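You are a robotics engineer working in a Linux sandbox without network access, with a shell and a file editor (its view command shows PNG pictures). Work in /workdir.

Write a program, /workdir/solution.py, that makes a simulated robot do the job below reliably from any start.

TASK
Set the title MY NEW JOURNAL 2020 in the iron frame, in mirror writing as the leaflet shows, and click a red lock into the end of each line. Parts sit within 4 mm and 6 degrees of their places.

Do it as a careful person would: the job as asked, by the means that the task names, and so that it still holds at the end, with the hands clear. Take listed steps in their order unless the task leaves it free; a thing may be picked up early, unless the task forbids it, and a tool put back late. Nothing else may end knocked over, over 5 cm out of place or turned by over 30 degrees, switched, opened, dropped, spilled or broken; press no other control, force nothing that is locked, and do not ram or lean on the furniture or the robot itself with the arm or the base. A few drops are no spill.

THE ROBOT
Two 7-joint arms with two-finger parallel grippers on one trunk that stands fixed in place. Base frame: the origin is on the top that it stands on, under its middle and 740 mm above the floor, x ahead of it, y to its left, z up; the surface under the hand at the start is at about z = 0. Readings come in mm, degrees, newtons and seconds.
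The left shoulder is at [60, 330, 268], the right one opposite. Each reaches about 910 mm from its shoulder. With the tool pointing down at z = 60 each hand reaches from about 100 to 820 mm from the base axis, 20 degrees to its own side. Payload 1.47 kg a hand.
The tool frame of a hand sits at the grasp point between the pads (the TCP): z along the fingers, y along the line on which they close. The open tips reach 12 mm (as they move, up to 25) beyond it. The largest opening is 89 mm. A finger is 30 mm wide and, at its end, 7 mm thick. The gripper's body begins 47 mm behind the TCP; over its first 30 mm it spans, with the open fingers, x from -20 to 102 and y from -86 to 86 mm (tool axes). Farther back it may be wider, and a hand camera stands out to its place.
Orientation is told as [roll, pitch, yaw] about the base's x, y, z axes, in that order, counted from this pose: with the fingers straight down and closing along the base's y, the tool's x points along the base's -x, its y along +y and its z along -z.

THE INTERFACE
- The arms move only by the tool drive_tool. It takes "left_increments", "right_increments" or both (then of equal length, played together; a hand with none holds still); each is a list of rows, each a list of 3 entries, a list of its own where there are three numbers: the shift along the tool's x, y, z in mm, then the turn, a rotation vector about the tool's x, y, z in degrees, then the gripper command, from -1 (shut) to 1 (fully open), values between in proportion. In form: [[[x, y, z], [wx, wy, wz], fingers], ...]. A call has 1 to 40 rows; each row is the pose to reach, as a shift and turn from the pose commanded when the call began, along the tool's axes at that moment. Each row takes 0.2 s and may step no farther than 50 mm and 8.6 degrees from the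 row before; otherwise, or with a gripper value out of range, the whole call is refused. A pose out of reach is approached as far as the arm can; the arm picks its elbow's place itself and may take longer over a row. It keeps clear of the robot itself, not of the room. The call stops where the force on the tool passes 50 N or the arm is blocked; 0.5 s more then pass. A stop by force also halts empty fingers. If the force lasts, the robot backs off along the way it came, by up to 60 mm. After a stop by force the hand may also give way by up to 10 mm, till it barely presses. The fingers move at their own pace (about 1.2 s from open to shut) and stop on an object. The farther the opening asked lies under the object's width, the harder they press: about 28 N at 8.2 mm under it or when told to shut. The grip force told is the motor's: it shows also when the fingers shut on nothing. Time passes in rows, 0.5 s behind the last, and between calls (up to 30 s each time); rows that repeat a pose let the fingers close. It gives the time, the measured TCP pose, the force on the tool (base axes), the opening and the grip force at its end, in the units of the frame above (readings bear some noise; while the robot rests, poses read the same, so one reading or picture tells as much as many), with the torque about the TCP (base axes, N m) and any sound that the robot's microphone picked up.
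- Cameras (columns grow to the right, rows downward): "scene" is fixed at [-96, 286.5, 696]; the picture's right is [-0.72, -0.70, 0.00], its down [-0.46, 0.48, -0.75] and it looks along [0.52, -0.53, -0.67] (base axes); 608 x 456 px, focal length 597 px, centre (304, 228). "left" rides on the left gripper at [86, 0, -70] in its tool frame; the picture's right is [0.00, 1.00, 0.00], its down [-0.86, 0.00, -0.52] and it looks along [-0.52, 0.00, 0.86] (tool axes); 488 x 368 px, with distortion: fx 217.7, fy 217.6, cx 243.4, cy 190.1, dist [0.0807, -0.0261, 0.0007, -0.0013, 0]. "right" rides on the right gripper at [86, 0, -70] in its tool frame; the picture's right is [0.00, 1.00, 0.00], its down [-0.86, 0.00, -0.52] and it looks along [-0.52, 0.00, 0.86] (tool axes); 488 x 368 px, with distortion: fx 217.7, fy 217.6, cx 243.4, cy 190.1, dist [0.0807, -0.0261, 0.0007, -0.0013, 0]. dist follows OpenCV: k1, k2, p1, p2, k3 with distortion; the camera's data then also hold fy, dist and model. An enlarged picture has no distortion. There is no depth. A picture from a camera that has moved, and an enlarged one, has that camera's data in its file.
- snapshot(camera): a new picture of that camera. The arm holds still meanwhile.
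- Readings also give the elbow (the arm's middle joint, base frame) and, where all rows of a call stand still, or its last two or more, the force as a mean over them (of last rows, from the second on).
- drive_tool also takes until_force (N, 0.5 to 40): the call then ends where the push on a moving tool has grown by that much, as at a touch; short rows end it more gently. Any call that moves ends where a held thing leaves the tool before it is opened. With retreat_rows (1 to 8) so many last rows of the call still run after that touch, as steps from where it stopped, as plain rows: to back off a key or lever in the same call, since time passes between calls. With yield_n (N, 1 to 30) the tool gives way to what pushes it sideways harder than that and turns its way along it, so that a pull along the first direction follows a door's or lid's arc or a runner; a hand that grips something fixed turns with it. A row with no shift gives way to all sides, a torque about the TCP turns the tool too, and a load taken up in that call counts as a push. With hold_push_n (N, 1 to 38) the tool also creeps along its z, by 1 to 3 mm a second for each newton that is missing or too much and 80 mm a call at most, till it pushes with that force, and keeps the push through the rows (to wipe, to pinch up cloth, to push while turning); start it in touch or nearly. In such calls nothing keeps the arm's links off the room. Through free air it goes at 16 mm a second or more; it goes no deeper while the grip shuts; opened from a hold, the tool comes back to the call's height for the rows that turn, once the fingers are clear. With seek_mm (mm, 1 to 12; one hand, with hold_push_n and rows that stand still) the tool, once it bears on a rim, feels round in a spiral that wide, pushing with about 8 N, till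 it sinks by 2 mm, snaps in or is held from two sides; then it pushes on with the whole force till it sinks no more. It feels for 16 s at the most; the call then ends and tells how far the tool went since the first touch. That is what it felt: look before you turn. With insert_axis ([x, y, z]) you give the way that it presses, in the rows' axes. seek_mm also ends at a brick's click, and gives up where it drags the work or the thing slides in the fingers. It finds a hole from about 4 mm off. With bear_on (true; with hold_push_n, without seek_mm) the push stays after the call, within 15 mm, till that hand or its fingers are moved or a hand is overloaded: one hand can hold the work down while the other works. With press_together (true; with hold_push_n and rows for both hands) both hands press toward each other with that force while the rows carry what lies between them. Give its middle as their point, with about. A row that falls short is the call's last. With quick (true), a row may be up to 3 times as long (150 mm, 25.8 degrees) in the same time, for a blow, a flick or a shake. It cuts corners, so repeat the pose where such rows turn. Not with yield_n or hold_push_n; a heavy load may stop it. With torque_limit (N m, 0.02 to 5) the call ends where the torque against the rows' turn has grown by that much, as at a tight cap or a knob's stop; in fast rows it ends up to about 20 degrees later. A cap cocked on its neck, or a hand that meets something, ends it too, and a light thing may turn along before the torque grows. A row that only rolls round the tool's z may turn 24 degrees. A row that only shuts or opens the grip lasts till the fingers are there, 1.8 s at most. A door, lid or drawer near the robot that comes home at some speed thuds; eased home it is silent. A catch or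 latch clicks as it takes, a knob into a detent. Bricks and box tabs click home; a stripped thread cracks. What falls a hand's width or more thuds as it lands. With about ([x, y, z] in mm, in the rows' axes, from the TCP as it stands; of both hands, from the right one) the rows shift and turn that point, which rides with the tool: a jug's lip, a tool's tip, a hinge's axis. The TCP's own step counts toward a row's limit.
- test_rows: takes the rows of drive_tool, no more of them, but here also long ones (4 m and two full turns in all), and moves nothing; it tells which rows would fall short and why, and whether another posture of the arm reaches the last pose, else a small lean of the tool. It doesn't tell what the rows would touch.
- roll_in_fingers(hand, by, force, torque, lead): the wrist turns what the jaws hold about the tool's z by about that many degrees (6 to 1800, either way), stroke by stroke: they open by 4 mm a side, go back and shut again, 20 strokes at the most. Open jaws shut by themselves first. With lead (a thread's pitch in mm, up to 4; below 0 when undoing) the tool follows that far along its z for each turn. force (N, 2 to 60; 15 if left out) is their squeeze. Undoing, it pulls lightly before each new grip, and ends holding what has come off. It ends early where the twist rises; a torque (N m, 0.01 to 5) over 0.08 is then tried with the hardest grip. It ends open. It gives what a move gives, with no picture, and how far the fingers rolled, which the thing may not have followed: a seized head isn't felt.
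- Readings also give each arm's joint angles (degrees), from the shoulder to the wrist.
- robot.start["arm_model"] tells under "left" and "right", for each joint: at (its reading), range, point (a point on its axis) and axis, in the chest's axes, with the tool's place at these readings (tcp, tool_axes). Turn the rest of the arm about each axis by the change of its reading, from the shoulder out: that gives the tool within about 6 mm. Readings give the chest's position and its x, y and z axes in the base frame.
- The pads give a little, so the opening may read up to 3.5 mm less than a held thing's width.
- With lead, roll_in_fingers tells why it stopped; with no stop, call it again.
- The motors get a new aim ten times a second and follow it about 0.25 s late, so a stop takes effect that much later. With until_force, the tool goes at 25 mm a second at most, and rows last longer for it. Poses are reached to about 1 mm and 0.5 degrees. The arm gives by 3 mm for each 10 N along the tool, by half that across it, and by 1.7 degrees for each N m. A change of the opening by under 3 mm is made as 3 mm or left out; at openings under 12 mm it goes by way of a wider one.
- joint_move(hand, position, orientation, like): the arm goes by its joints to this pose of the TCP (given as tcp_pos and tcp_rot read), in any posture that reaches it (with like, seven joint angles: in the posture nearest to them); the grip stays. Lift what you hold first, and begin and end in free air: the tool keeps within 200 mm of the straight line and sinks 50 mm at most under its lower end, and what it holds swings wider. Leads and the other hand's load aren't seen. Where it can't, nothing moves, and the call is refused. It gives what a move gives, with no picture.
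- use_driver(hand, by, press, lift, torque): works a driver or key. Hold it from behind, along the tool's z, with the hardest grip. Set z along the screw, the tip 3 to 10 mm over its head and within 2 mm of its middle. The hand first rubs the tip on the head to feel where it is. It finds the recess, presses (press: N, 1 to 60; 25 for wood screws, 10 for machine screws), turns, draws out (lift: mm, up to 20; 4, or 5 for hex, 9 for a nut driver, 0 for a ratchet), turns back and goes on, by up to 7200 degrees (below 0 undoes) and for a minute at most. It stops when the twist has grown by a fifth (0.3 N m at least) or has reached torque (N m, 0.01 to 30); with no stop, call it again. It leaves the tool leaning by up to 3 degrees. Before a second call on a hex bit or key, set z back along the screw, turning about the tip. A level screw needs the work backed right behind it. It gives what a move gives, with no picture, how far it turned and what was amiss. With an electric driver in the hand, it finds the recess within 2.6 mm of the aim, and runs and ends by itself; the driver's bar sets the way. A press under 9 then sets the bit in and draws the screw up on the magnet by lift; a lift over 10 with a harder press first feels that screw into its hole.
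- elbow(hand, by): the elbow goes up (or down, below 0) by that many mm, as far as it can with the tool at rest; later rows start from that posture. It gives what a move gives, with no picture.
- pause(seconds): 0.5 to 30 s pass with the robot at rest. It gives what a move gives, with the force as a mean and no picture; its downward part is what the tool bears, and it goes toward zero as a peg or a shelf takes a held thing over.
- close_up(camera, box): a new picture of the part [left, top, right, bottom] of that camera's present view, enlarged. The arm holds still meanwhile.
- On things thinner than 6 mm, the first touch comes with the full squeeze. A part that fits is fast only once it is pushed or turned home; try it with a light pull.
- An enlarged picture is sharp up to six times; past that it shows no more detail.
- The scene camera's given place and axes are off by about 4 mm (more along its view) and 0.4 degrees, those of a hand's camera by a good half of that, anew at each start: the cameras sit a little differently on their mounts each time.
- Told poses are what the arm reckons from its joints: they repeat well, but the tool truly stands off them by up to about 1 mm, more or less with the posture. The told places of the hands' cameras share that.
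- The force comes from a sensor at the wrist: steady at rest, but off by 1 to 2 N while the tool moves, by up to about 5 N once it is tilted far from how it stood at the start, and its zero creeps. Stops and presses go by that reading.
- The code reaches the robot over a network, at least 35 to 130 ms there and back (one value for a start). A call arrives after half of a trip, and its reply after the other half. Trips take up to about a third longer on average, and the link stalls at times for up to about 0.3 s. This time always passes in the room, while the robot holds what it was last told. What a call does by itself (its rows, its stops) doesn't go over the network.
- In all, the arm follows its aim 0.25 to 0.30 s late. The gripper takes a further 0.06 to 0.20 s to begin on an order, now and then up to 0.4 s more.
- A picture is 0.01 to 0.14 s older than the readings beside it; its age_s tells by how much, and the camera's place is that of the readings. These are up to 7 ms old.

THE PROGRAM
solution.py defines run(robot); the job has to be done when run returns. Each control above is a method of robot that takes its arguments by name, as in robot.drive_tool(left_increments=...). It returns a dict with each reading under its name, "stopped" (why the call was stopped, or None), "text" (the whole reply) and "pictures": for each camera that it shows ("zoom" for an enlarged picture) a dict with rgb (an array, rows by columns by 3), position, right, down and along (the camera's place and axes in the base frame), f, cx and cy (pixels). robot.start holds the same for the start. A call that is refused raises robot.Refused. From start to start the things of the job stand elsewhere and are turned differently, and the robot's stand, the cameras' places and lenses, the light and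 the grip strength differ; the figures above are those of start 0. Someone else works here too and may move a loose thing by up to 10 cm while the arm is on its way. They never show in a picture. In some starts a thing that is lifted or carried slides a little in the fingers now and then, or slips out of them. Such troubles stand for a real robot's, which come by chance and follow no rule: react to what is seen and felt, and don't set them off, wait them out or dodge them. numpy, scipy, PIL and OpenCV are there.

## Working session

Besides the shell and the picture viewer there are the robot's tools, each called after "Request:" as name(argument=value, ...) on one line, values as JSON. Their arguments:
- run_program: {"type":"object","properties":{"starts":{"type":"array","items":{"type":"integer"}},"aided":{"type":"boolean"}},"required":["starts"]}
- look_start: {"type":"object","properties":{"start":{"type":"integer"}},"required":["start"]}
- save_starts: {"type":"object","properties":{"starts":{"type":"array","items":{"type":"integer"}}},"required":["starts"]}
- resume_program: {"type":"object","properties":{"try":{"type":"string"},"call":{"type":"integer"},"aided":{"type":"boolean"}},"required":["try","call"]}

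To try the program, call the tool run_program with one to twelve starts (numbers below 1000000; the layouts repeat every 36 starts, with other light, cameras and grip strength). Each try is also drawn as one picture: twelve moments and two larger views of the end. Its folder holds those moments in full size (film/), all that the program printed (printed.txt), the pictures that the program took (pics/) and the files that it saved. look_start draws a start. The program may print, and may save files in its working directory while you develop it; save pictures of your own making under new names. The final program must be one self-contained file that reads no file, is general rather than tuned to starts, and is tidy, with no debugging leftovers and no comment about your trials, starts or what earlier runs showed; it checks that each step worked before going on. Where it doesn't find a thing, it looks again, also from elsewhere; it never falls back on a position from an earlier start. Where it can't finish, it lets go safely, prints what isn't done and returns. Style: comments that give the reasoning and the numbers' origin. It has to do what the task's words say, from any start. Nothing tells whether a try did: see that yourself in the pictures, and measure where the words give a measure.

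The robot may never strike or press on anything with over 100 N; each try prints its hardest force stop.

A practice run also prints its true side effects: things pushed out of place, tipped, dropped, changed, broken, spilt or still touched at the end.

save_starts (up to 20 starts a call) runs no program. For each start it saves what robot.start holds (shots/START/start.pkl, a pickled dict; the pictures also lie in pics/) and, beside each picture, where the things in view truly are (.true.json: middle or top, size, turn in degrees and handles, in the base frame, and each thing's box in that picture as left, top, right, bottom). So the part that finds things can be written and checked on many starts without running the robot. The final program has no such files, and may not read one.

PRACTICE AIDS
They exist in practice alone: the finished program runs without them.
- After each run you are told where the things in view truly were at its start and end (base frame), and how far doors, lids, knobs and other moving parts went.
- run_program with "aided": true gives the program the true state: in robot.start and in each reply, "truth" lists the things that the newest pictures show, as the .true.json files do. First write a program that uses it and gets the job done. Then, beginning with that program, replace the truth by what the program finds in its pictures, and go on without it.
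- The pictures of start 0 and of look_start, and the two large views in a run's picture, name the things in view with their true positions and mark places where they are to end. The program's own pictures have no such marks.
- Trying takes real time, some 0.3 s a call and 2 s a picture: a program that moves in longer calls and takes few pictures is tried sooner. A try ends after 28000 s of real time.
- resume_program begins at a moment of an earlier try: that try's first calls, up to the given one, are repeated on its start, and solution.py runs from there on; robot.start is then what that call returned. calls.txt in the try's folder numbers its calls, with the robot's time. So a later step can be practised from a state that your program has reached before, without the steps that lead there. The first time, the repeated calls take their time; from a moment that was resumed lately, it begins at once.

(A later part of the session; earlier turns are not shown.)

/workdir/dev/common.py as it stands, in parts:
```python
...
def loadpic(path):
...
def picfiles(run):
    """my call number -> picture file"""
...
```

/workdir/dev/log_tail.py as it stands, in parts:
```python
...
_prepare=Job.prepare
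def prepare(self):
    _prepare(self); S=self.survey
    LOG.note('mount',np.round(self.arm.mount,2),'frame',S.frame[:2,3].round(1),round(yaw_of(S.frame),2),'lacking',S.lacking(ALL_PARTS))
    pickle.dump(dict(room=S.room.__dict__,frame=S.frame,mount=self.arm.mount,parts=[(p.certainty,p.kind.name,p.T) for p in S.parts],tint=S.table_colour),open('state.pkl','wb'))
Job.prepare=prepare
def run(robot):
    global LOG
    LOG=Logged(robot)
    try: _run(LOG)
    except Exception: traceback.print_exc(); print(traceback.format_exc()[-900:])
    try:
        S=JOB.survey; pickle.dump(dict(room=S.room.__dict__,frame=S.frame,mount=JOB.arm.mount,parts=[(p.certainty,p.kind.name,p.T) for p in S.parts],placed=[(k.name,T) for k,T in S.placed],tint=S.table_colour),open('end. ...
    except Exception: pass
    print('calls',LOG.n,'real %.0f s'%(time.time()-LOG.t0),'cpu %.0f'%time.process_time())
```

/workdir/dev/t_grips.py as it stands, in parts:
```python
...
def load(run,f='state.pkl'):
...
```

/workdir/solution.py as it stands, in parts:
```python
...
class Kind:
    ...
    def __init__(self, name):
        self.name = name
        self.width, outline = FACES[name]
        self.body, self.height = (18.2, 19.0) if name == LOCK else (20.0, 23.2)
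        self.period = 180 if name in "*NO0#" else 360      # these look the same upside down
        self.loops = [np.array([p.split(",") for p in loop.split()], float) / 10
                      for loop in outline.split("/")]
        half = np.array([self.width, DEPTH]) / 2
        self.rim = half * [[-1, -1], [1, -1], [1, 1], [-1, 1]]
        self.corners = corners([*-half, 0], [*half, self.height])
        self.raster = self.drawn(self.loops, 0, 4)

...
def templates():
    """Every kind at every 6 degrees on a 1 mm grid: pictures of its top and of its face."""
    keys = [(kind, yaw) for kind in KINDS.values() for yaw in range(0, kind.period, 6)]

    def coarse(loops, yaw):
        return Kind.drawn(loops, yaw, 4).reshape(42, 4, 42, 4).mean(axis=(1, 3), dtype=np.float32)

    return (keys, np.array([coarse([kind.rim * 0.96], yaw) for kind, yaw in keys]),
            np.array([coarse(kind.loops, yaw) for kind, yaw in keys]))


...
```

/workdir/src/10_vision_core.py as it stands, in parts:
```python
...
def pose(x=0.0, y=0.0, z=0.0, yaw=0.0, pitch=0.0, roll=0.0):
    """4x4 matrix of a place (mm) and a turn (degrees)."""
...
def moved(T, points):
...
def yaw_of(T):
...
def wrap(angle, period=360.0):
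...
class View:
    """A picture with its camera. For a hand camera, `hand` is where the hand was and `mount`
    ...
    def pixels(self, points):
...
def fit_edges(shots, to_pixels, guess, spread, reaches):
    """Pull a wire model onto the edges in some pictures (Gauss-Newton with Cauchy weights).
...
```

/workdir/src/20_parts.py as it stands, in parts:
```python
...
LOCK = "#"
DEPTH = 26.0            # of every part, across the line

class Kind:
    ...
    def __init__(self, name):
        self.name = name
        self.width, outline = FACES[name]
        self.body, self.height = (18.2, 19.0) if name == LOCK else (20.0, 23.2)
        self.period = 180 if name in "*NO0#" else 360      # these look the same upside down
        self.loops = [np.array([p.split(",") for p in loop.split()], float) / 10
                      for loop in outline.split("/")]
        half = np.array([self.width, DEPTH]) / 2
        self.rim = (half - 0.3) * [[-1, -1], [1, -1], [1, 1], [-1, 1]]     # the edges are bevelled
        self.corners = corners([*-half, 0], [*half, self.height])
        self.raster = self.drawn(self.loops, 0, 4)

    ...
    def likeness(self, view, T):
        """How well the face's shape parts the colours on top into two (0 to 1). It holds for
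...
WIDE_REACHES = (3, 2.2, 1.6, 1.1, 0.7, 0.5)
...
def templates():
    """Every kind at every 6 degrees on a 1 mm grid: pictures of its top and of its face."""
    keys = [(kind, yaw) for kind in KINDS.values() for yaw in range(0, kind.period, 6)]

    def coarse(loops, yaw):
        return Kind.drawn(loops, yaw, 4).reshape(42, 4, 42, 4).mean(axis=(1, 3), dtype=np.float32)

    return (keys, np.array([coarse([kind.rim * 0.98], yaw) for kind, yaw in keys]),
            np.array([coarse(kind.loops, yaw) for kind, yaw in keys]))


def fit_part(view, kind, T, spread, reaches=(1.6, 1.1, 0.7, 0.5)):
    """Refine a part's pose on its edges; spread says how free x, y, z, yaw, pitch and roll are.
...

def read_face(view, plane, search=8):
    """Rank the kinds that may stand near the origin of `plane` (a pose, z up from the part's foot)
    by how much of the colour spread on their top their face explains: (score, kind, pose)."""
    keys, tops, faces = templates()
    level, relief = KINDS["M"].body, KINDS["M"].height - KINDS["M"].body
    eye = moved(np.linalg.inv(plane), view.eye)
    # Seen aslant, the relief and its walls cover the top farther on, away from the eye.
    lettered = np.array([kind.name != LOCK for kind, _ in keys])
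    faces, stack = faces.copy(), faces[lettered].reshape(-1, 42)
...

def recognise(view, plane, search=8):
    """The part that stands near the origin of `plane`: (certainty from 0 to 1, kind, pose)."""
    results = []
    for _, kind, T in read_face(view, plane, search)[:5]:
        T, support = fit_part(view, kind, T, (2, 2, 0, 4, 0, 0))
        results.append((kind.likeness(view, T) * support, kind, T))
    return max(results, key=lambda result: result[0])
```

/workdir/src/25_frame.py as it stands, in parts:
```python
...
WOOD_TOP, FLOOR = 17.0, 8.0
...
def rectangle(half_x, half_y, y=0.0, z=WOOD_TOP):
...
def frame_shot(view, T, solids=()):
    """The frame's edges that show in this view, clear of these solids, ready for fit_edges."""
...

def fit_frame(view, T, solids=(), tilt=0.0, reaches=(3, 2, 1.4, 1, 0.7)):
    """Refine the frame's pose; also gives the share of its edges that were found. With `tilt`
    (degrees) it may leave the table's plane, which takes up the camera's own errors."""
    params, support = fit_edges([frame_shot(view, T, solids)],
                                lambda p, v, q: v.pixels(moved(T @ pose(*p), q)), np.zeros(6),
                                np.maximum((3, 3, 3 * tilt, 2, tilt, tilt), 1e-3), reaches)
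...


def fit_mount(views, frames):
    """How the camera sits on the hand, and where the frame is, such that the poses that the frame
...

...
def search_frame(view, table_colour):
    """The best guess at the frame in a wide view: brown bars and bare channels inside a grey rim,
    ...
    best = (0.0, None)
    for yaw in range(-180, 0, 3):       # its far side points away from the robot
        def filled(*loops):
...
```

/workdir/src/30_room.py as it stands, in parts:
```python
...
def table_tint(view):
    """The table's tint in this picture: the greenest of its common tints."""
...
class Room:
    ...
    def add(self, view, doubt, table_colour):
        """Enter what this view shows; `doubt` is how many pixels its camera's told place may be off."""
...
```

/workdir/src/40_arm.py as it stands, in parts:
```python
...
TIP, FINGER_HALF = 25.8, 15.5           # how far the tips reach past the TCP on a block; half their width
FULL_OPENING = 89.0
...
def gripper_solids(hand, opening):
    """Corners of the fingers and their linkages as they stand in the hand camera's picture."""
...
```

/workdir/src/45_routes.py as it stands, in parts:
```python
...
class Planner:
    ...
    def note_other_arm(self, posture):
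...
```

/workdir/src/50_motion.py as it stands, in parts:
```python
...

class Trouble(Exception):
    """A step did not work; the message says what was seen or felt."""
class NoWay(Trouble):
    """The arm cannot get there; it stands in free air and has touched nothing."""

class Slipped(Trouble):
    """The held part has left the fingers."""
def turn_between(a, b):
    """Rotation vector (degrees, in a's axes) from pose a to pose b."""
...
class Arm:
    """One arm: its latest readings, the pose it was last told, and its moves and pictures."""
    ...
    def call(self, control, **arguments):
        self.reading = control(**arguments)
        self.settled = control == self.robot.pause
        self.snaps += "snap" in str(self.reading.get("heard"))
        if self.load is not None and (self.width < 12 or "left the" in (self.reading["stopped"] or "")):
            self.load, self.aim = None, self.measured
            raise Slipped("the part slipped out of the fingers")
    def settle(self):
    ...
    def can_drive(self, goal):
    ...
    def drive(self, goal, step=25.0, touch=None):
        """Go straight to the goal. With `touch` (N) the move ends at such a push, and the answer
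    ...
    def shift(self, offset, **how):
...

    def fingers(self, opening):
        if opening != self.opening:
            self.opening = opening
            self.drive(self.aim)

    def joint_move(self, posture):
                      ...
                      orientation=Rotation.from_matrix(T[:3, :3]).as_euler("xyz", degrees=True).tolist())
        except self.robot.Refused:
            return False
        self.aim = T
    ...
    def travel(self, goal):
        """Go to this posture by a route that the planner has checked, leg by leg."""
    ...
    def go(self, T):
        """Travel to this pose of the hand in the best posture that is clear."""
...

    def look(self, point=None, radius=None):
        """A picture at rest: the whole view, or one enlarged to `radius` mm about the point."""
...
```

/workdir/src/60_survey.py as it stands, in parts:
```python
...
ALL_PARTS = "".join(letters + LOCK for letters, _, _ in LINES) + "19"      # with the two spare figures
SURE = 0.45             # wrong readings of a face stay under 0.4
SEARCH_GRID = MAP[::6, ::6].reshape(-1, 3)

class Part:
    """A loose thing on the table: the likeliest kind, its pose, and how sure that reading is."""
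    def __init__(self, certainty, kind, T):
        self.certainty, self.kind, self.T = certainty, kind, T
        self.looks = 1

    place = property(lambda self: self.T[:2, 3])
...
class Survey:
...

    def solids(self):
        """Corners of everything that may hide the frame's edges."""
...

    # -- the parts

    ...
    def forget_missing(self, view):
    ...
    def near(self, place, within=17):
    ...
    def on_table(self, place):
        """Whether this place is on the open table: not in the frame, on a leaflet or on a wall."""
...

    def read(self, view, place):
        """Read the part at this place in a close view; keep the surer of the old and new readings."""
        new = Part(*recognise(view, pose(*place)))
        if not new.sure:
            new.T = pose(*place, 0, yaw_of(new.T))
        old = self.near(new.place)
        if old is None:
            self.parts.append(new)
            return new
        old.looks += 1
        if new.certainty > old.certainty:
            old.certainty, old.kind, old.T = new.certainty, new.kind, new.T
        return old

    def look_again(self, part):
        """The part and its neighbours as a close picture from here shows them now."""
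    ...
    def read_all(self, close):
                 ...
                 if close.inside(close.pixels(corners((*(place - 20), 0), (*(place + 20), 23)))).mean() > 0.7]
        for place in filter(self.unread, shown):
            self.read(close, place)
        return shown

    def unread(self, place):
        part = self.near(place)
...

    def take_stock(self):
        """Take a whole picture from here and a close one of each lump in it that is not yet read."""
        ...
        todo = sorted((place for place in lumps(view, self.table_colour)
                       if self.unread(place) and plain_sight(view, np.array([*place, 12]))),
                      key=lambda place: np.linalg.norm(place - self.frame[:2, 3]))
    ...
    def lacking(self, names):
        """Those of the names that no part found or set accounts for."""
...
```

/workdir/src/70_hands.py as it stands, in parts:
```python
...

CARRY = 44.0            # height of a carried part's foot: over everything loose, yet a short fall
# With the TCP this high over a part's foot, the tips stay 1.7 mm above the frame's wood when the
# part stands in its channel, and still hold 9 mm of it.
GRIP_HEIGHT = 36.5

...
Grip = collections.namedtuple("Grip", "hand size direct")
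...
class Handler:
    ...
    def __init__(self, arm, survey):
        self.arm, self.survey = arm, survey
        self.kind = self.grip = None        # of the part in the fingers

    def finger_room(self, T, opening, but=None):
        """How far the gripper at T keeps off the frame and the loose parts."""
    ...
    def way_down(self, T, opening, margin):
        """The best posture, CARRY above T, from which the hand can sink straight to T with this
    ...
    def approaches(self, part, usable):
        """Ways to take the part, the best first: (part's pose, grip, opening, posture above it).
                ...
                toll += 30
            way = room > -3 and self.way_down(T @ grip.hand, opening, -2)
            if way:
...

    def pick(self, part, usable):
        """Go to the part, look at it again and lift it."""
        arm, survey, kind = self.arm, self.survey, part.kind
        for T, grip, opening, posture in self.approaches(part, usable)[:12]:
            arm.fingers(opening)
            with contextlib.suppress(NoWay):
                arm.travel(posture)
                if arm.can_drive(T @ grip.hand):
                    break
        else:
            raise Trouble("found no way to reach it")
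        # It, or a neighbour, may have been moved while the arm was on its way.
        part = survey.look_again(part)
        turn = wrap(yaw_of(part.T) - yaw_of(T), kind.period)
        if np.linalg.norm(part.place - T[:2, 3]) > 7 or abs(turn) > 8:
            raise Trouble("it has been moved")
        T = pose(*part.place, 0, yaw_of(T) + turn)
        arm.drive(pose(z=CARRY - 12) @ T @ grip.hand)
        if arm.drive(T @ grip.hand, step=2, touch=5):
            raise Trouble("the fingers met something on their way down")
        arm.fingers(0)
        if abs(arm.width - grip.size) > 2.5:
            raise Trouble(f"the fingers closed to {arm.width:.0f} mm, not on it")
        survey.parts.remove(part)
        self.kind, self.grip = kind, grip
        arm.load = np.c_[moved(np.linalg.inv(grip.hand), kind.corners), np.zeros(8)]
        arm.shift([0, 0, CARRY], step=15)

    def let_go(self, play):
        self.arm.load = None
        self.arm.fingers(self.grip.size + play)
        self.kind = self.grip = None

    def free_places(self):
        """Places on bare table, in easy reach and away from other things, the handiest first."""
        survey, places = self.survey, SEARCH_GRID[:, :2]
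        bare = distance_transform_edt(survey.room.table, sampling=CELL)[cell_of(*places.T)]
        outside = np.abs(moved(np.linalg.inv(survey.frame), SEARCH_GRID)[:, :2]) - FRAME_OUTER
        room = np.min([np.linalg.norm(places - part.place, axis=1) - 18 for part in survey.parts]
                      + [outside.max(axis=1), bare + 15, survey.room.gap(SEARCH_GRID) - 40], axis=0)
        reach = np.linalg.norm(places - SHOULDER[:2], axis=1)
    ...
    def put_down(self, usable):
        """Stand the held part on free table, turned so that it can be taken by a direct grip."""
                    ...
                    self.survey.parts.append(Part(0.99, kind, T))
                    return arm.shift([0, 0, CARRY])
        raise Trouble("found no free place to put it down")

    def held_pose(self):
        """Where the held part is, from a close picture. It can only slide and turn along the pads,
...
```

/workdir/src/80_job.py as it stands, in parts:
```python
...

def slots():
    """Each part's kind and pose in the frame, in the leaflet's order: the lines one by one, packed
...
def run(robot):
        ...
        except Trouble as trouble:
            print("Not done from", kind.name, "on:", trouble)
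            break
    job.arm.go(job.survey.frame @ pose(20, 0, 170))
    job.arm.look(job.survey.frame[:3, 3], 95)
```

```bash
cd /workdir; python3 - <<'E'
def sub(p,a,b):
    s=open(p).read(); assert s.count(a)==1,(p,a,s.count(a)); open(p,'w').write(s.replace(a,b))
def between(p,a,b,new):
    s=open(p).read(); i=s.index(a); j=s.index(b,i) if b else len(s); open(p,'w').write(s[:i]+new+s[j:])
p='src/20_parts.py'
sub(p,"self.rim = (half - 0.3) * [[-1, -1], [1, -1], [1, 1], [-1, 1]]     # the edges are bevelled","self.rim = half * [[-1, -1], [1, -1], [1, 1], [-1, 1]]")
sub(p,"kind.rim * 0.98","kind.rim * 0.96")
between(p,'def recognise(',None,'''def recognise(view, plane):
    """The part that stands near the origin of `plane`: (certainty from 0 to 1, kind, pose)."""
    results = []
    for search in (7, 15):      # under glare only a side of the block shows its colour
        for _, kind, T in read_face(view, plane, search)[:5]:
            T, support = fit_part(view, kind, T, (2, 2, 0, 4, 0, 0))
            results.append((kind.likeness(view, T) * support, kind, T))
        best = max(results, key=lambda result: result[0])
        if best[0] > SURE:
            break
    return best
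''')
sub(p,'def read_face(view, plane, search=8):','def read_face(view, plane, search):')
sub(p,'''DEPTH = 26.0 ''','''SURE = 0.45             # wrong readings of a face stay under 0.4
DEPTH = 26.0 ''')
p='src/25_frame.py'
sub(p,"    for yaw in range(-180, 0, 3):       # its far side points away from the robot","    for yaw in range(-180, 180, 3):")
sub(p,'''def fit_mount(''','''def level(T):
    return pose(*T[:2, 3], 0, yaw_of(T))


def fit_mount(''')
p='src/50_motion.py'
sub(p,'''        self.reading = control(**arguments)
        self.settled''','''        try:
            self.reading = control(**arguments)
        except self.robot.Refused as refusal:
            raise NoWay(str(refusal)) from refusal
        self.settled''')
sub(p,'''        except self.robot.Refused:
            return False''','''        except NoWay:
            return False''')
sub(p,'''    def fingers(self, opening):
        if opening != self.opening:
            self.opening = opening
''','''    def rise(self):
        """Straight up, till the fingers and their load are at carrying height."""
        shape = self.shape()
        lowest = np.min(moved(self.aim, shape[:, :3])[:, 2] - shape[:, 3])
        if lowest < CARRY - 1:
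            self.shift([0, 0, CARRY - lowest], step=15)

    def fingers(self, opening):
        if opening != self.opening:
            self.opening = min(opening, FULL_OPENING)
''')
sub(p,'''class Trouble(Exception):''','''CARRY = 44.0            # height of a carried part's foot: over everything loose, yet a short fall


class Trouble(Exception):''')
sub(p,'''    def look(self, point''','''    def go_to_see(self, T, height):
        """Bring the camera over the origin of T, 20 degrees off plumb (the middle of its free
        view) and looking along T's x; the answer says whether that worked."""
        try:
            self.go(T @ pose(86 - 0.36 * (height + 70), 0, height))
        except NoWay:
            return False
        return True

    def look(self, point''')
p='src/60_survey.py'
sub(p,"SURE = 0.45             # wrong readings of a face stay under 0.4\n","")
sub(p,"        self.looks = 1\n","        self.seen_from = []\n")
between(p,'    def solids(self):','    # -- the parts','''    def solids(self, frame):
        """Corners of everything that may hide the edges of a frame that stands there."""
        return ([moved(part.T, part.kind.corners) for part in self.parts]
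                + [moved(frame @ T, kind.corners) for kind, T in self.placed])

    def fit_frame_near(self, view, guesses, solids):
        """The best fit from these guesses: (pose, support). Each is also tried nearer and farther,
        since edges 4 mm apart would otherwise be taken for one another."""
        fits = []
        for share, T in itertools.product((0, 0.025, -0.025), guesses):
            T = pose(*share * (view.eye - T[:3, 3])) @ T
            hidden = solids + self.solids(T) + gripper_solids(view.hand, self.arm.width)
            fits.append(fit_frame(view, fit_frame(view, T, hidden, (5, 4, 3))[0], hidden, (3, 2, 1.4, 1, 0.7)))
        return max(fits, key=lambda fit: fit[1])

    def frame_in(self, view):
        """The frame's pose as a whole picture from above has it, or None."""
        self.table_colour = table_tint(view)
        self.room.add(view, 2, self.table_colour)
        score, T = search_frame(view, self.table_colour)
        if score < 0.3:
            return None
        if self.placed and abs(wrap(yaw_of(T) - yaw_of(self.frame))) > 90:     # type hides the short channel
            T = T @ pose(yaw=180)
        T, support = self.fit_frame_near(view, [T], [])
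        LOG.note("frame_in", round(score, 2), round(support, 2), T[:3, 3].round(1), round(yaw_of(T), 1))
        return T if support > 0.7 else None

    def locate_frame(self):
        """Look for the frame from high up: where it was last seen, and then along the table."""
        places = [self.frame[:2, 3]] + [(350, y) for y in (-300, -100, -500, 100)]
        for yaws, place in itertools.product(((180, 225, 135), (90, 270, 0)), places):
            if any(self.arm.go_to_see(pose(*place, 0, yaw), 250) for yaw in yaws):
                T = self.frame_in(self.arm.look())
                if T is not None:
                    self.frame = level(T)
                    return
        raise Trouble("the frame is nowhere to be seen")

    def calibrate(self):
        """Look at the frame from all sides, near and far; that shows how the camera is mounted."""
        views, frames = [], []
        for turn, aside, height in ((0, 120, 230), (90, 0, 110), (180, 120, 230), (-90, 0, 110), (0, 0, 120),
                                    (180, 0, 120), (45, 0, 180), (-135, 0, 180), (135, 0, 130), (-45, 0, 130)):
            if len(views) < 4 and self.arm.go_to_see(self.frame @ pose(yaw=turn) @ pose(y=aside), height):
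                view = self.arm.look()
                T = self.frame_in(view)
                if T is None:
                    self.locate_frame()
                    continue
                if frames and np.abs(moved(np.linalg.inv(level(frames[-1])) @ level(T), rectangle(90, 70))
                                     - rectangle(90, 70)).max() > 12:
                    views, frames = [], []      # it has been moved meanwhile
                views.append(view)
                frames.append(T)
                self.frame = level(T)
        if len(views) < 2:
            raise Trouble("the frame shows from too few sides")
        self.arm.mount, self.frame = fit_mount(views, frames)

    def frame_below(self, held):
        """The frame's pose as seen from right above it, past the corners of the held part."""
        view = self.arm.look()
        T, support = self.fit_frame_near(view, [self.frame], [held])
        LOG.note("frame", round(support, 2), (np.linalg.inv(self.frame) @ T)[:3, 3].round(1))
        if support < 0.7:
            self.locate_frame()
            raise Trouble("the frame was not where it had been")
        if np.linalg.norm(T[:2, 3] - self.frame[:2, 3]) > 3 or abs(wrap(yaw_of(T) - yaw_of(self.frame))) > 1.5:
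            self.frame = level(T)
        return T

    def seated(self, view, kind, slot):
        """How sure it is that such a part stands in that slot (0 to 1), and its pose."""
        fits = [fit_part(view, kind, self.frame @ slot @ pose(x), (2, 1.5, 0.5, 2, 1, 1)) for x in (-1, -3, 1)]
        return max(((support * kind.likeness(view, T), T) for T, support in fits), key=lambda fit: fit[0])

''')
between(p,'    def read(self, view, place):','    def look_again(','''    def read(self, view, place):
        """Read the part at this place in a close view; keep the surer of the old and new readings."""
        new = Part(*recognise(view, pose(*place)))
        if not new.sure:
            new.T = pose(*place, 0, yaw_of(new.T))
        part = self.near(new.place)
        if part is None:
            self.parts.append(part := new)
        elif new.certainty > part.certainty:
            part.certainty, part.kind, part.T = new.certainty, new.kind, new.T
        part.seen_from.append(view.eye)
        return part

''')
sub(p,'''        for place in filter(self.unread, shown):
            self.read(close, place)
''','''        for place in shown:
            if self.unread(place, close.eye):
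                self.read(close, place)
''')
between(p,'    def unread(self','    def take_stock(','''    def unread(self, place, eye):
        """Whether a look from this eye may tell more about the place."""
        part = self.near(place)
        return self.on_table(place) and (part is None or not part.sure and all(
            np.linalg.norm(eye - other) > 60 for other in part.seen_from))

    def inspect(self, part):
        """Look at an unread lump from close by, from one side after another."""
        for yaw in (180, 90, 270, 0, 135, 225):
            if part.sure or part not in self.parts or len(part.seen_from) > 5:
                break
            if self.arm.go_to_see(pose(*part.place, 0, yaw), 120):
                view = self.arm.look([*part.place, 12], 50)
                self.forget_missing(view)
                if part in self.parts:
                    self.read(view, part.place)

''')
sub(p,"if self.unread(place) and plain_sight","if self.unread(place, view.eye) and plain_sight")
p='src/25_frame.py'
between(p,'def fit_frame(','def level(','''def fit_frame(view, T, solids, reaches):
    """Refine the frame's pose; also gives the share of its edges that were found. It may leave
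    the table's plane a little, which takes up the camera's own errors."""
    params, support = fit_edges([frame_shot(view, T, solids)], lambda p, v, q: v.pixels(moved(T @ pose(*p), q)),
                                np.zeros(6), (3, 3, 1.5, 2, 0.4, 0.4), reaches)
    return T @ pose(*params), support


''')
p='src/70_hands.py'
sub(p,"CARRY = 44.0            # height of a carried part's foot: over everything loose, yet a short fall\n","")
between(p,'    def pick(self','    def let_go(','''    def pick(self, part, usable):
        """Go to the part, look at it again and lift it."""
        arm, survey, kind = self.arm, self.survey, part.kind
        for T, grip, opening, posture in self.approaches(part, usable)[:12]:
            arm.fingers(opening)
            with contextlib.suppress(NoWay):
                arm.travel(posture)
                if arm.can_drive(T @ grip.hand):
                    break
        else:
            raise Trouble("found no way to reach it")
        # It, or a neighbour, may have been moved while the arm was on its way.
        room = self.finger_room(T @ grip.hand, opening, part)
        part = survey.look_again(part)
        turn = wrap(yaw_of(part.T) - yaw_of(T), kind.period)
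        if np.linalg.norm(part.place - T[:2, 3]) > 7 or abs(turn) > 8:
            raise Trouble("it has been moved")
        T = pose(*part.place, 0, yaw_of(T) + turn)
        if self.finger_room(T @ grip.hand, opening, part) < min(room - 2, 0):
            raise Trouble("something has come into the fingers' way")
        arm.drive(pose(z=CARRY - 12) @ T @ grip.hand)
        self.close_on(kind, T, grip)
        survey.parts.remove(part)
        arm.rise()

    def close_on(self, kind, T, grip):
        """Sink the open fingers round the part at T and shut them on it."""
        arm, opening = self.arm, self.arm.opening
        if arm.drive(T @ grip.hand, step=2, touch=5):
            self.failed.append(T @ grip.hand)
            raise Trouble("the fingers met something on their way down")
        arm.fingers(0)
        if abs(arm.width - grip.size) > 2.5:
            self.failed.append(T @ grip.hand)
            width = arm.width
            arm.fingers(opening)
            raise Trouble(f"the fingers closed to {width:.0f} mm, not on it")
        self.hold(kind, grip)

    def hold(self, kind, grip):
        self.kind, self.grip = kind, grip
        self.arm.load = np.c_[moved(np.linalg.inv(grip.hand), kind.corners), np.zeros(8)]

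    def retake(self, kind, T, grip):
        """Take a badly seated part out of the frame; the answer says whether it came."""
        arm = self.arm
        arm.fingers(DEPTH + 12)
        arm.drive(pose(z=CARRY - 16) @ T @ grip.hand)
        self.close_on(kind, T, grip)
        if arm.shift([0, 0, 12], step=1, touch=6):
            self.let_go(6)
        arm.rise()
        return arm.load is not None

''')
sub(p,'''        self.arm.load = None
        self.arm.fingers(self.grip.size + play)
        self.kind = self.grip = None
''','''        self.arm.load = None
        self.arm.fingers(self.grip.size + play)
''')
sub(p,"        self.kind = self.grip = None        # of the part in the fingers\n","        self.kind = self.grip = None        # of the part that was taken last\n        self.failed = []                    # poses of the hand at which a grip went wrong\n")
sub(p,'''            way = room > -3 and''','''            toll += 400 * sum(np.abs((T @ grip.hand - other) * [10, 10, 10, 1]).max() < 4 for other in self.failed)
            way = room > -3 and''')
sub(p,"                    return arm.shift([0, 0, CARRY])\n","                    return arm.rise()\n")
between(p,'    def held_pose(',None,'''    def check_grip(self):
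        """Where the held part is, from a close picture; if it has slid, the grip is noted anew.
        It can only slide and turn along the pads, so other guesses are tried in that plane."""
        arm, kind = self.arm, self.kind
        view = arm.look(moved(arm.measured @ np.linalg.inv(self.grip.hand), [0, 0, 10]), 32)
        expected = view.hand @ np.linalg.inv(self.grip.hand)
        along_pads = view.hand[:3, :3].T @ expected[:3, :3]
        spread = np.r_[np.abs(along_pads.T) @ (3, 1, 3), (np.abs(along_pads.T) @ (0.2, 4, 0.4))[::-1]]
        middle = view.hand @ pose(*moved(np.linalg.inv(self.grip.hand), [0, 0, 15]))
        best = (0.0, None)
        for x, z, pitch in sorted(itertools.product((0, -3, 3, -6, 6), (0, -3, 3, -6, 6), (0, -10, 10, -22, 22)),
                                  key=lambda guess: np.linalg.norm(np.divide(guess, (1, 1, 3)))):
            guess = middle @ pose(x, 0, z, pitch=pitch) @ np.linalg.inv(middle) @ expected
            T, support = fit_part(view, kind, guess, spread, WIDE_REACHES)
            best = max(best, (support, T), key=lambda fit: fit[0])
            if support > 0.66:
                break
        # Between the dark pads a part looks 1.5 % smaller, and so farther off, than it is.
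        support, T = best[0], pose(*0.015 * (view.eye - best[1][:3, 3])) @ best[1]
        slid = np.linalg.inv(expected) @ T
        LOG.note("held", round(support, 2), slid[:3, 3].round(1), turn_between(expected, T).round(0))
        if support < 0.5:
            self.grip = self.grip._replace(direct=False)
            raise Trouble("it does not show in the fingers as it should")
        if np.abs(moved(slid, [0, 0, 15]) - [0, 0, 15]).max() > 2.8 or np.linalg.norm(turn_between(expected, T)) > 6:
            self.hold(kind, Grip(np.linalg.inv(T) @ view.hand, self.grip.size, False))
            raise Trouble("it has slid in the fingers")
        return T
''')
p='src/80_job.py'
between(p,'    def prepare(self):','def run(','''    def prepare(self):
        """Fold the left arm away over its own base, then find the frame and the parts."""
        left, survey = Arm(self.robot, "left", self.room), self.survey
        left.planner.note_other_arm(self.arm.joints)
        left.go(pose(340, 330, 400, 180))
        self.arm.planner.note_other_arm(left.joints)
        survey.frame = max((search_frame(view, table_tint(view)) for view in self.start_views.values()),
                           key=lambda found: found[0])[1]
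        survey.calibrate()
        survey.search(survey.frame[:2, 3], 420, lambda: not survey.lacking(ALL_PARTS), 8)

    def find(self, kind, around):
        """The nearest known part of this kind. If there is none, look for it: first `around` where
        it was lost, then at each unread lump, then everywhere."""
        survey = self.survey

        def found():
            return [part for part in survey.parts if part.sure and part.kind is kind]

        for middle, spread, tries in ((around, 140, 3), (survey.frame[:2, 3], 500, 10)):
            survey.search(middle, spread, found, tries)
            for part in sorted(survey.parts, key=lambda part: np.linalg.norm(part.place - middle)):
                if not found() and not part.sure:
                    survey.inspect(part)
            if found():
                return min(found(), key=lambda part: np.linalg.norm(part.place - survey.frame[:2, 3]))
        raise Lost("it is nowhere to be seen")

    def insert(self, slot):
        """Lower the held part into its channel and let go of it. Type goes in a little left of its
        place and slides home; a lock, with under 3 mm of play, first feels for the last letter."""
        arm, survey, handler = self.arm, self.survey, self.handler
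        kind, (x, y, _) = handler.kind, slot[:3, 3]
        arm.go(survey.frame @ pose(x - 6, y, CARRY) @ handler.grip.hand)
        # The part and the frame are measured from the same spot, so the camera's errors cancel.
        part = handler.check_grip()
        seen = np.linalg.inv(survey.frame_below(moved(part, kind.corners))) @ part
        hold = np.linalg.inv(survey.frame @ pose(*seen[:3, 3], yaw_of(seen))) @ arm.measured
        LOG.note("seen", (seen[:3, 3] - [x - 6, y, CARRY]).round(1), round(yaw_of(seen), 1))

        def to(*place, **how):
            return arm.drive(survey.frame @ pose(*place) @ hold, **how)

        def where():
            return (np.linalg.inv(survey.frame) @ arm.aim @ np.linalg.inv(hold))[:3, 3]

        def pack(home):
            """Push to the right till the line is tight, then ease off till nothing presses."""
            free = arm.force
            for _ in range(5):
                before = where()[0]
                if not to(home + 5, *where()[1:], step=0.6, touch=3):
                    raise Trouble("nothing stopped it along the channel")
                if where()[0] > home - 0.5 or where()[0] < before + 0.5:
                    break
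            LOG.note("slid", round(where()[0] - home, 1))
            if where()[0] < home - 3.5:
                raise Trouble("it stuck on its way along the channel")
            for _ in range(4):
                to(*where() - [0.8, 0, 0])
                if (free - arm.force) @ survey.frame[:3, 0] < 0.8:
                    break

        if np.linalg.norm(seen[:2, 3] - [x - 6, y]) > 3:
            to(x - 6, y, CARRY)
        if to(x - 6, y, WOOD_TOP + 2.5, step=2.5, touch=5) and where()[2] > WOOD_TOP + 5:
            raise Trouble("it met something above the channel")
        entry = x - 6
        if kind.name == LOCK:
            pack(x + 1.4)
            entry = where()[0] - 0.9
        # The channel is 1 mm wider than the part; where it catches on the rim, try beside.
        for dx, dy in ((0, 0), (0, -0.7), (0, 0.7), (0, -1.4), (0, 1.4), (-0.8, 0), (0.8, 0), (-0.8, -0.7),
                       (-0.8, 0.7), (0.8, -0.7), (0.8, 0.7), (0, -2.1), (0, 2.1)):
            if dx or dy or kind.name == LOCK:
                to(entry + dx, y + dy, min(where()[2] + 1.2, WOOD_TOP + 2.5))
            caught = to(entry + dx, y + dy, FLOOR + 3.5, step=0.7, touch=3)
            LOG.note("down", dx, dy, round(where()[2], 1))
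            if not caught:
                break
        else:
            raise Trouble("it would not enter the channel")
        if kind.name != LOCK:
            pack(x)
        if not to(*where()[:2], FLOOR - 6, step=0.7, touch=3):
            raise Trouble("it found no floor in the channel")
        LOG.note("floor", round(where()[2], 1))
        handler.let_go(6)

    def feel_top(self, kind, T):
        """Touch the part at T with the shut fingertips, which end 2.5 mm short of its neighbour.
        Gives how much higher it stands than one on the channel's floor."""
        arm = self.arm
        arm.fingers(0)
        top = FLOOR + kind.height + SHUT_TIP
        target = pose(*moved(T, [kind.width / 2 - FINGER_HALF - 2.5, 0, 0])[:2], top, yaw_of(arm.aim))
        if not arm.drive(pose(z=8) @ target, step=3, touch=5):
            arm.drive(pose(z=-4) @ target, step=0.7, touch=3)
        LOG.note("top", round(arm.aim[2, 3] - top, 1))
        return arm.aim[2, 3] - top

    def click(self):
        """Press the lock under the fingertips home; the answer says whether it was heard to take."""
        arm = self.arm
        arm.settle()
        rest, snaps = arm.force, arm.snaps
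        # The arm gives 1 mm for 2.4 N, and slews sideways as it does; locks take up to 35 N.
        for _ in range(14):
            push = arm.force - rest
            if arm.snaps > snaps or push[2] > 43:
                break
            arm.shift([*(0.1 * push[:2]), -np.clip((45 - push[2]) / 3, 0.7, 2.5)], step=0.9)
        LOG.note("pressed", (arm.force - rest).round(1), arm.snaps - snaps)
        return arm.snaps > snaps

    def secure(self, kind, slot):
        """Check the part that has just been let go, and click it home if it is a lock."""
        arm, survey = self.arm, self.survey
        arm.rise()
        certainty, T = survey.seated(arm.look(moved(survey.frame @ slot, [0, 0, 15]), 35), kind, slot)
        off = np.linalg.inv(survey.frame @ slot) @ T
        LOG.note("seated", round(certainty, 2), off[:3, 3].round(1))
        plain = certainty > 0.3 and np.abs(off[:3, 3]).max() < 4
        if plain and kind.name != LOCK:
            return True
        # An unclicked lock stands 1 mm high; a part that rests on the rim stands 4 mm high or more.
        good = -2 < self.feel_top(kind, T if plain else survey.frame @ slot) < 2.8
        good = good and (kind.name != LOCK or self.click())
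        arm.rise()
        return good

    def set_part(self, kind, slot):
        """Bring one part home, taking each next step from how things stand after the last."""
        arm, survey, handler = self.arm, self.survey, self.handler

        def usable(grip):
            return handler.way_down(survey.frame @ slot @ grip.hand, DEPTH + 6, 5) is not None

        around, released, troubles = survey.frame[:2, 3], False, 0
        for _ in range(40):
            try:
                if released:
                    if self.secure(kind, slot) or not handler.retake(kind, survey.frame @ slot, handler.grip):
                        return survey.placed.append((kind, slot))
                    released = False
                elif arm.load is None:
                    part = self.find(kind, around)
                    around = part.place
                    handler.pick(part, usable)
                elif handler.grip.direct:
                    self.insert(slot)
                    released = True
                else:
                    handler.put_down(usable)
            except Lost:
                raise
            except Trouble as trouble:
                LOG.note("TROUBLE", kind.name, trouble); print("TROUBLE", kind.name, LOG.n, str(trouble)[:70])
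                troubles += 1
                if troubles == 12:
                    raise
                if isinstance(trouble, Slipped):
                    around, released = arm.measured[:2, 3], False
                    raise
                arm.rise()
                if arm.load is not None and troubles % 2 == 0:      # a fresh grip may do better
                    handler.grip = handler.grip._replace(direct=False)
        raise Trouble("it took too many steps")


''')
sub(p,'''def slots():''','''SHUT_TIP = 24.3         # how far the shut fingertips reach past the TCP; by touch on the table


def slots():''')
sub('src/50_motion.py','''class Slipped(Trouble):''','''class Lost(Trouble):
    """A thing has been looked for everywhere in vain."""


class Slipped(Trouble):''')
sub('src/60_survey.py','raise Trouble("the frame is nowhere to be seen")','raise Lost("the frame is nowhere to be seen")')
sub(p,'''            print("Not done from", kind.name, "on:", trouble)
''','''            print("Not done from", kind.name, "on:", trouble)
            if isinstance(trouble, Slipped):
                job.arm.look()
                job.arm.shift([0, 0, 80])
                job.arm.look()
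''')
E
python3 dev/build.py log_tail.py; cat > dev/t_cal.py <<'E'
import sys; sys.path.insert(0,'/workdir/dev')
from t_grips import *
import t_grips
class L:
    def note(s,*a): print(*a,end=' | ')
t_grips.LOG=L()
np.set_printoptions(precision=2)
for run in sys.argv[1:]:
    run='/workdir/runs/'+run; J=load(run); S=J.survey; S.parts=[]; P=picfiles(run); V=[];F=[]; t=time.time()
    for n in sorted(P)[:4]:
        v=View(loadpic(P[n])); T=S.frame_in(v)
        if T is not None: V.append(v); F.append(T)
    m,f=fit_mount(V,F); print('\n',run[-6:],m,f[:2,3],'%.2f'%yaw_of(f),'was',pickle.load(open(run+'/state.pkl','rb'))['mount'],'%.0fs'%(time.time()-t))
E
python3 dev/t_cal.py 016_start2 016_start6 016_start1 016_start3
```

```text
1687 lines
frame_in 0.81 0.95 [ 322.9 -120.3   -4.1] -90.1 | frame_in 0.75 0.98 [ 325.9 -121.7   -5. ] -90.1 | frame_in 0.82 0.89 [ 326.5 -118.6   -3. ] -90.2 | frame_in 0.73 0.97 [ 323.7 -117.4   -5.4] -90.0 | 
 start2 [ 1.61  1.83 -4.77  0.07  0.12  0.05] [ 324.84 -119.46] -90.08 was [ 3.69  1.65 -1.34  0.25 -0.47  0.02] 5s
frame_in 0.82 0.97 [ 360.5 -148.7   -1.5] 104.2 | frame_in 0.8 0.98 [ 363.  -151.8   -2.6] 104.3 | frame_in 0.81 0.86 [ 365.6 -150.8   -1.4] 104.1 | frame_in 0.78 0.96 [ 363.  -147.7   -2.5] 104.4 | 
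 start6 [ 1.18  1.25 -1.88 -0.14  0.27 -0.14] [ 363.04 -149.75] 104.50 was [ 1.18  1.18 -1.86 -0.16  0.27 -0.17] 4s
frame_in 0.83 0.98 [ 368.8 -225.2   -1.5] -81.6 | frame_in 0.78 0.99 [ 364.5 -224.6   -1.4] -81.6 | frame_in 0.83 0.9 [ 363.6 -229.    -0.8] -81.7 | frame_in 0.77 0.97 [ 368.2 -228.9   -1.2] -81.5 | 
 start1 [-2.08  1.82 -0.33  0.02 -0.11 -0.03] [ 366.39 -226.93] -81.66 was [-2.08  1.83 -0.29  0.03 -0.11 -0.03] 4s
frame_in 0.85 0.95 [ 376.9 -168.9    1.1] -90.5 | frame_in 0.85 0.95 [ 376.3 -169.5    1. ] -90.4 | frame_in 0.83 0.89 [ 376.3 -169.4    2.1] -90.6 | frame_in 0.83 0.98 [ 376.6 -169.8    0.6] -90.4 | 
 start3 [-0.32 -0.17  0.9   0.02  0.04  0.05] [ 376.56 -169.38] -90.46 was [-0.3  -0.12  0.85  0.    0.04  0.06] 4s
```

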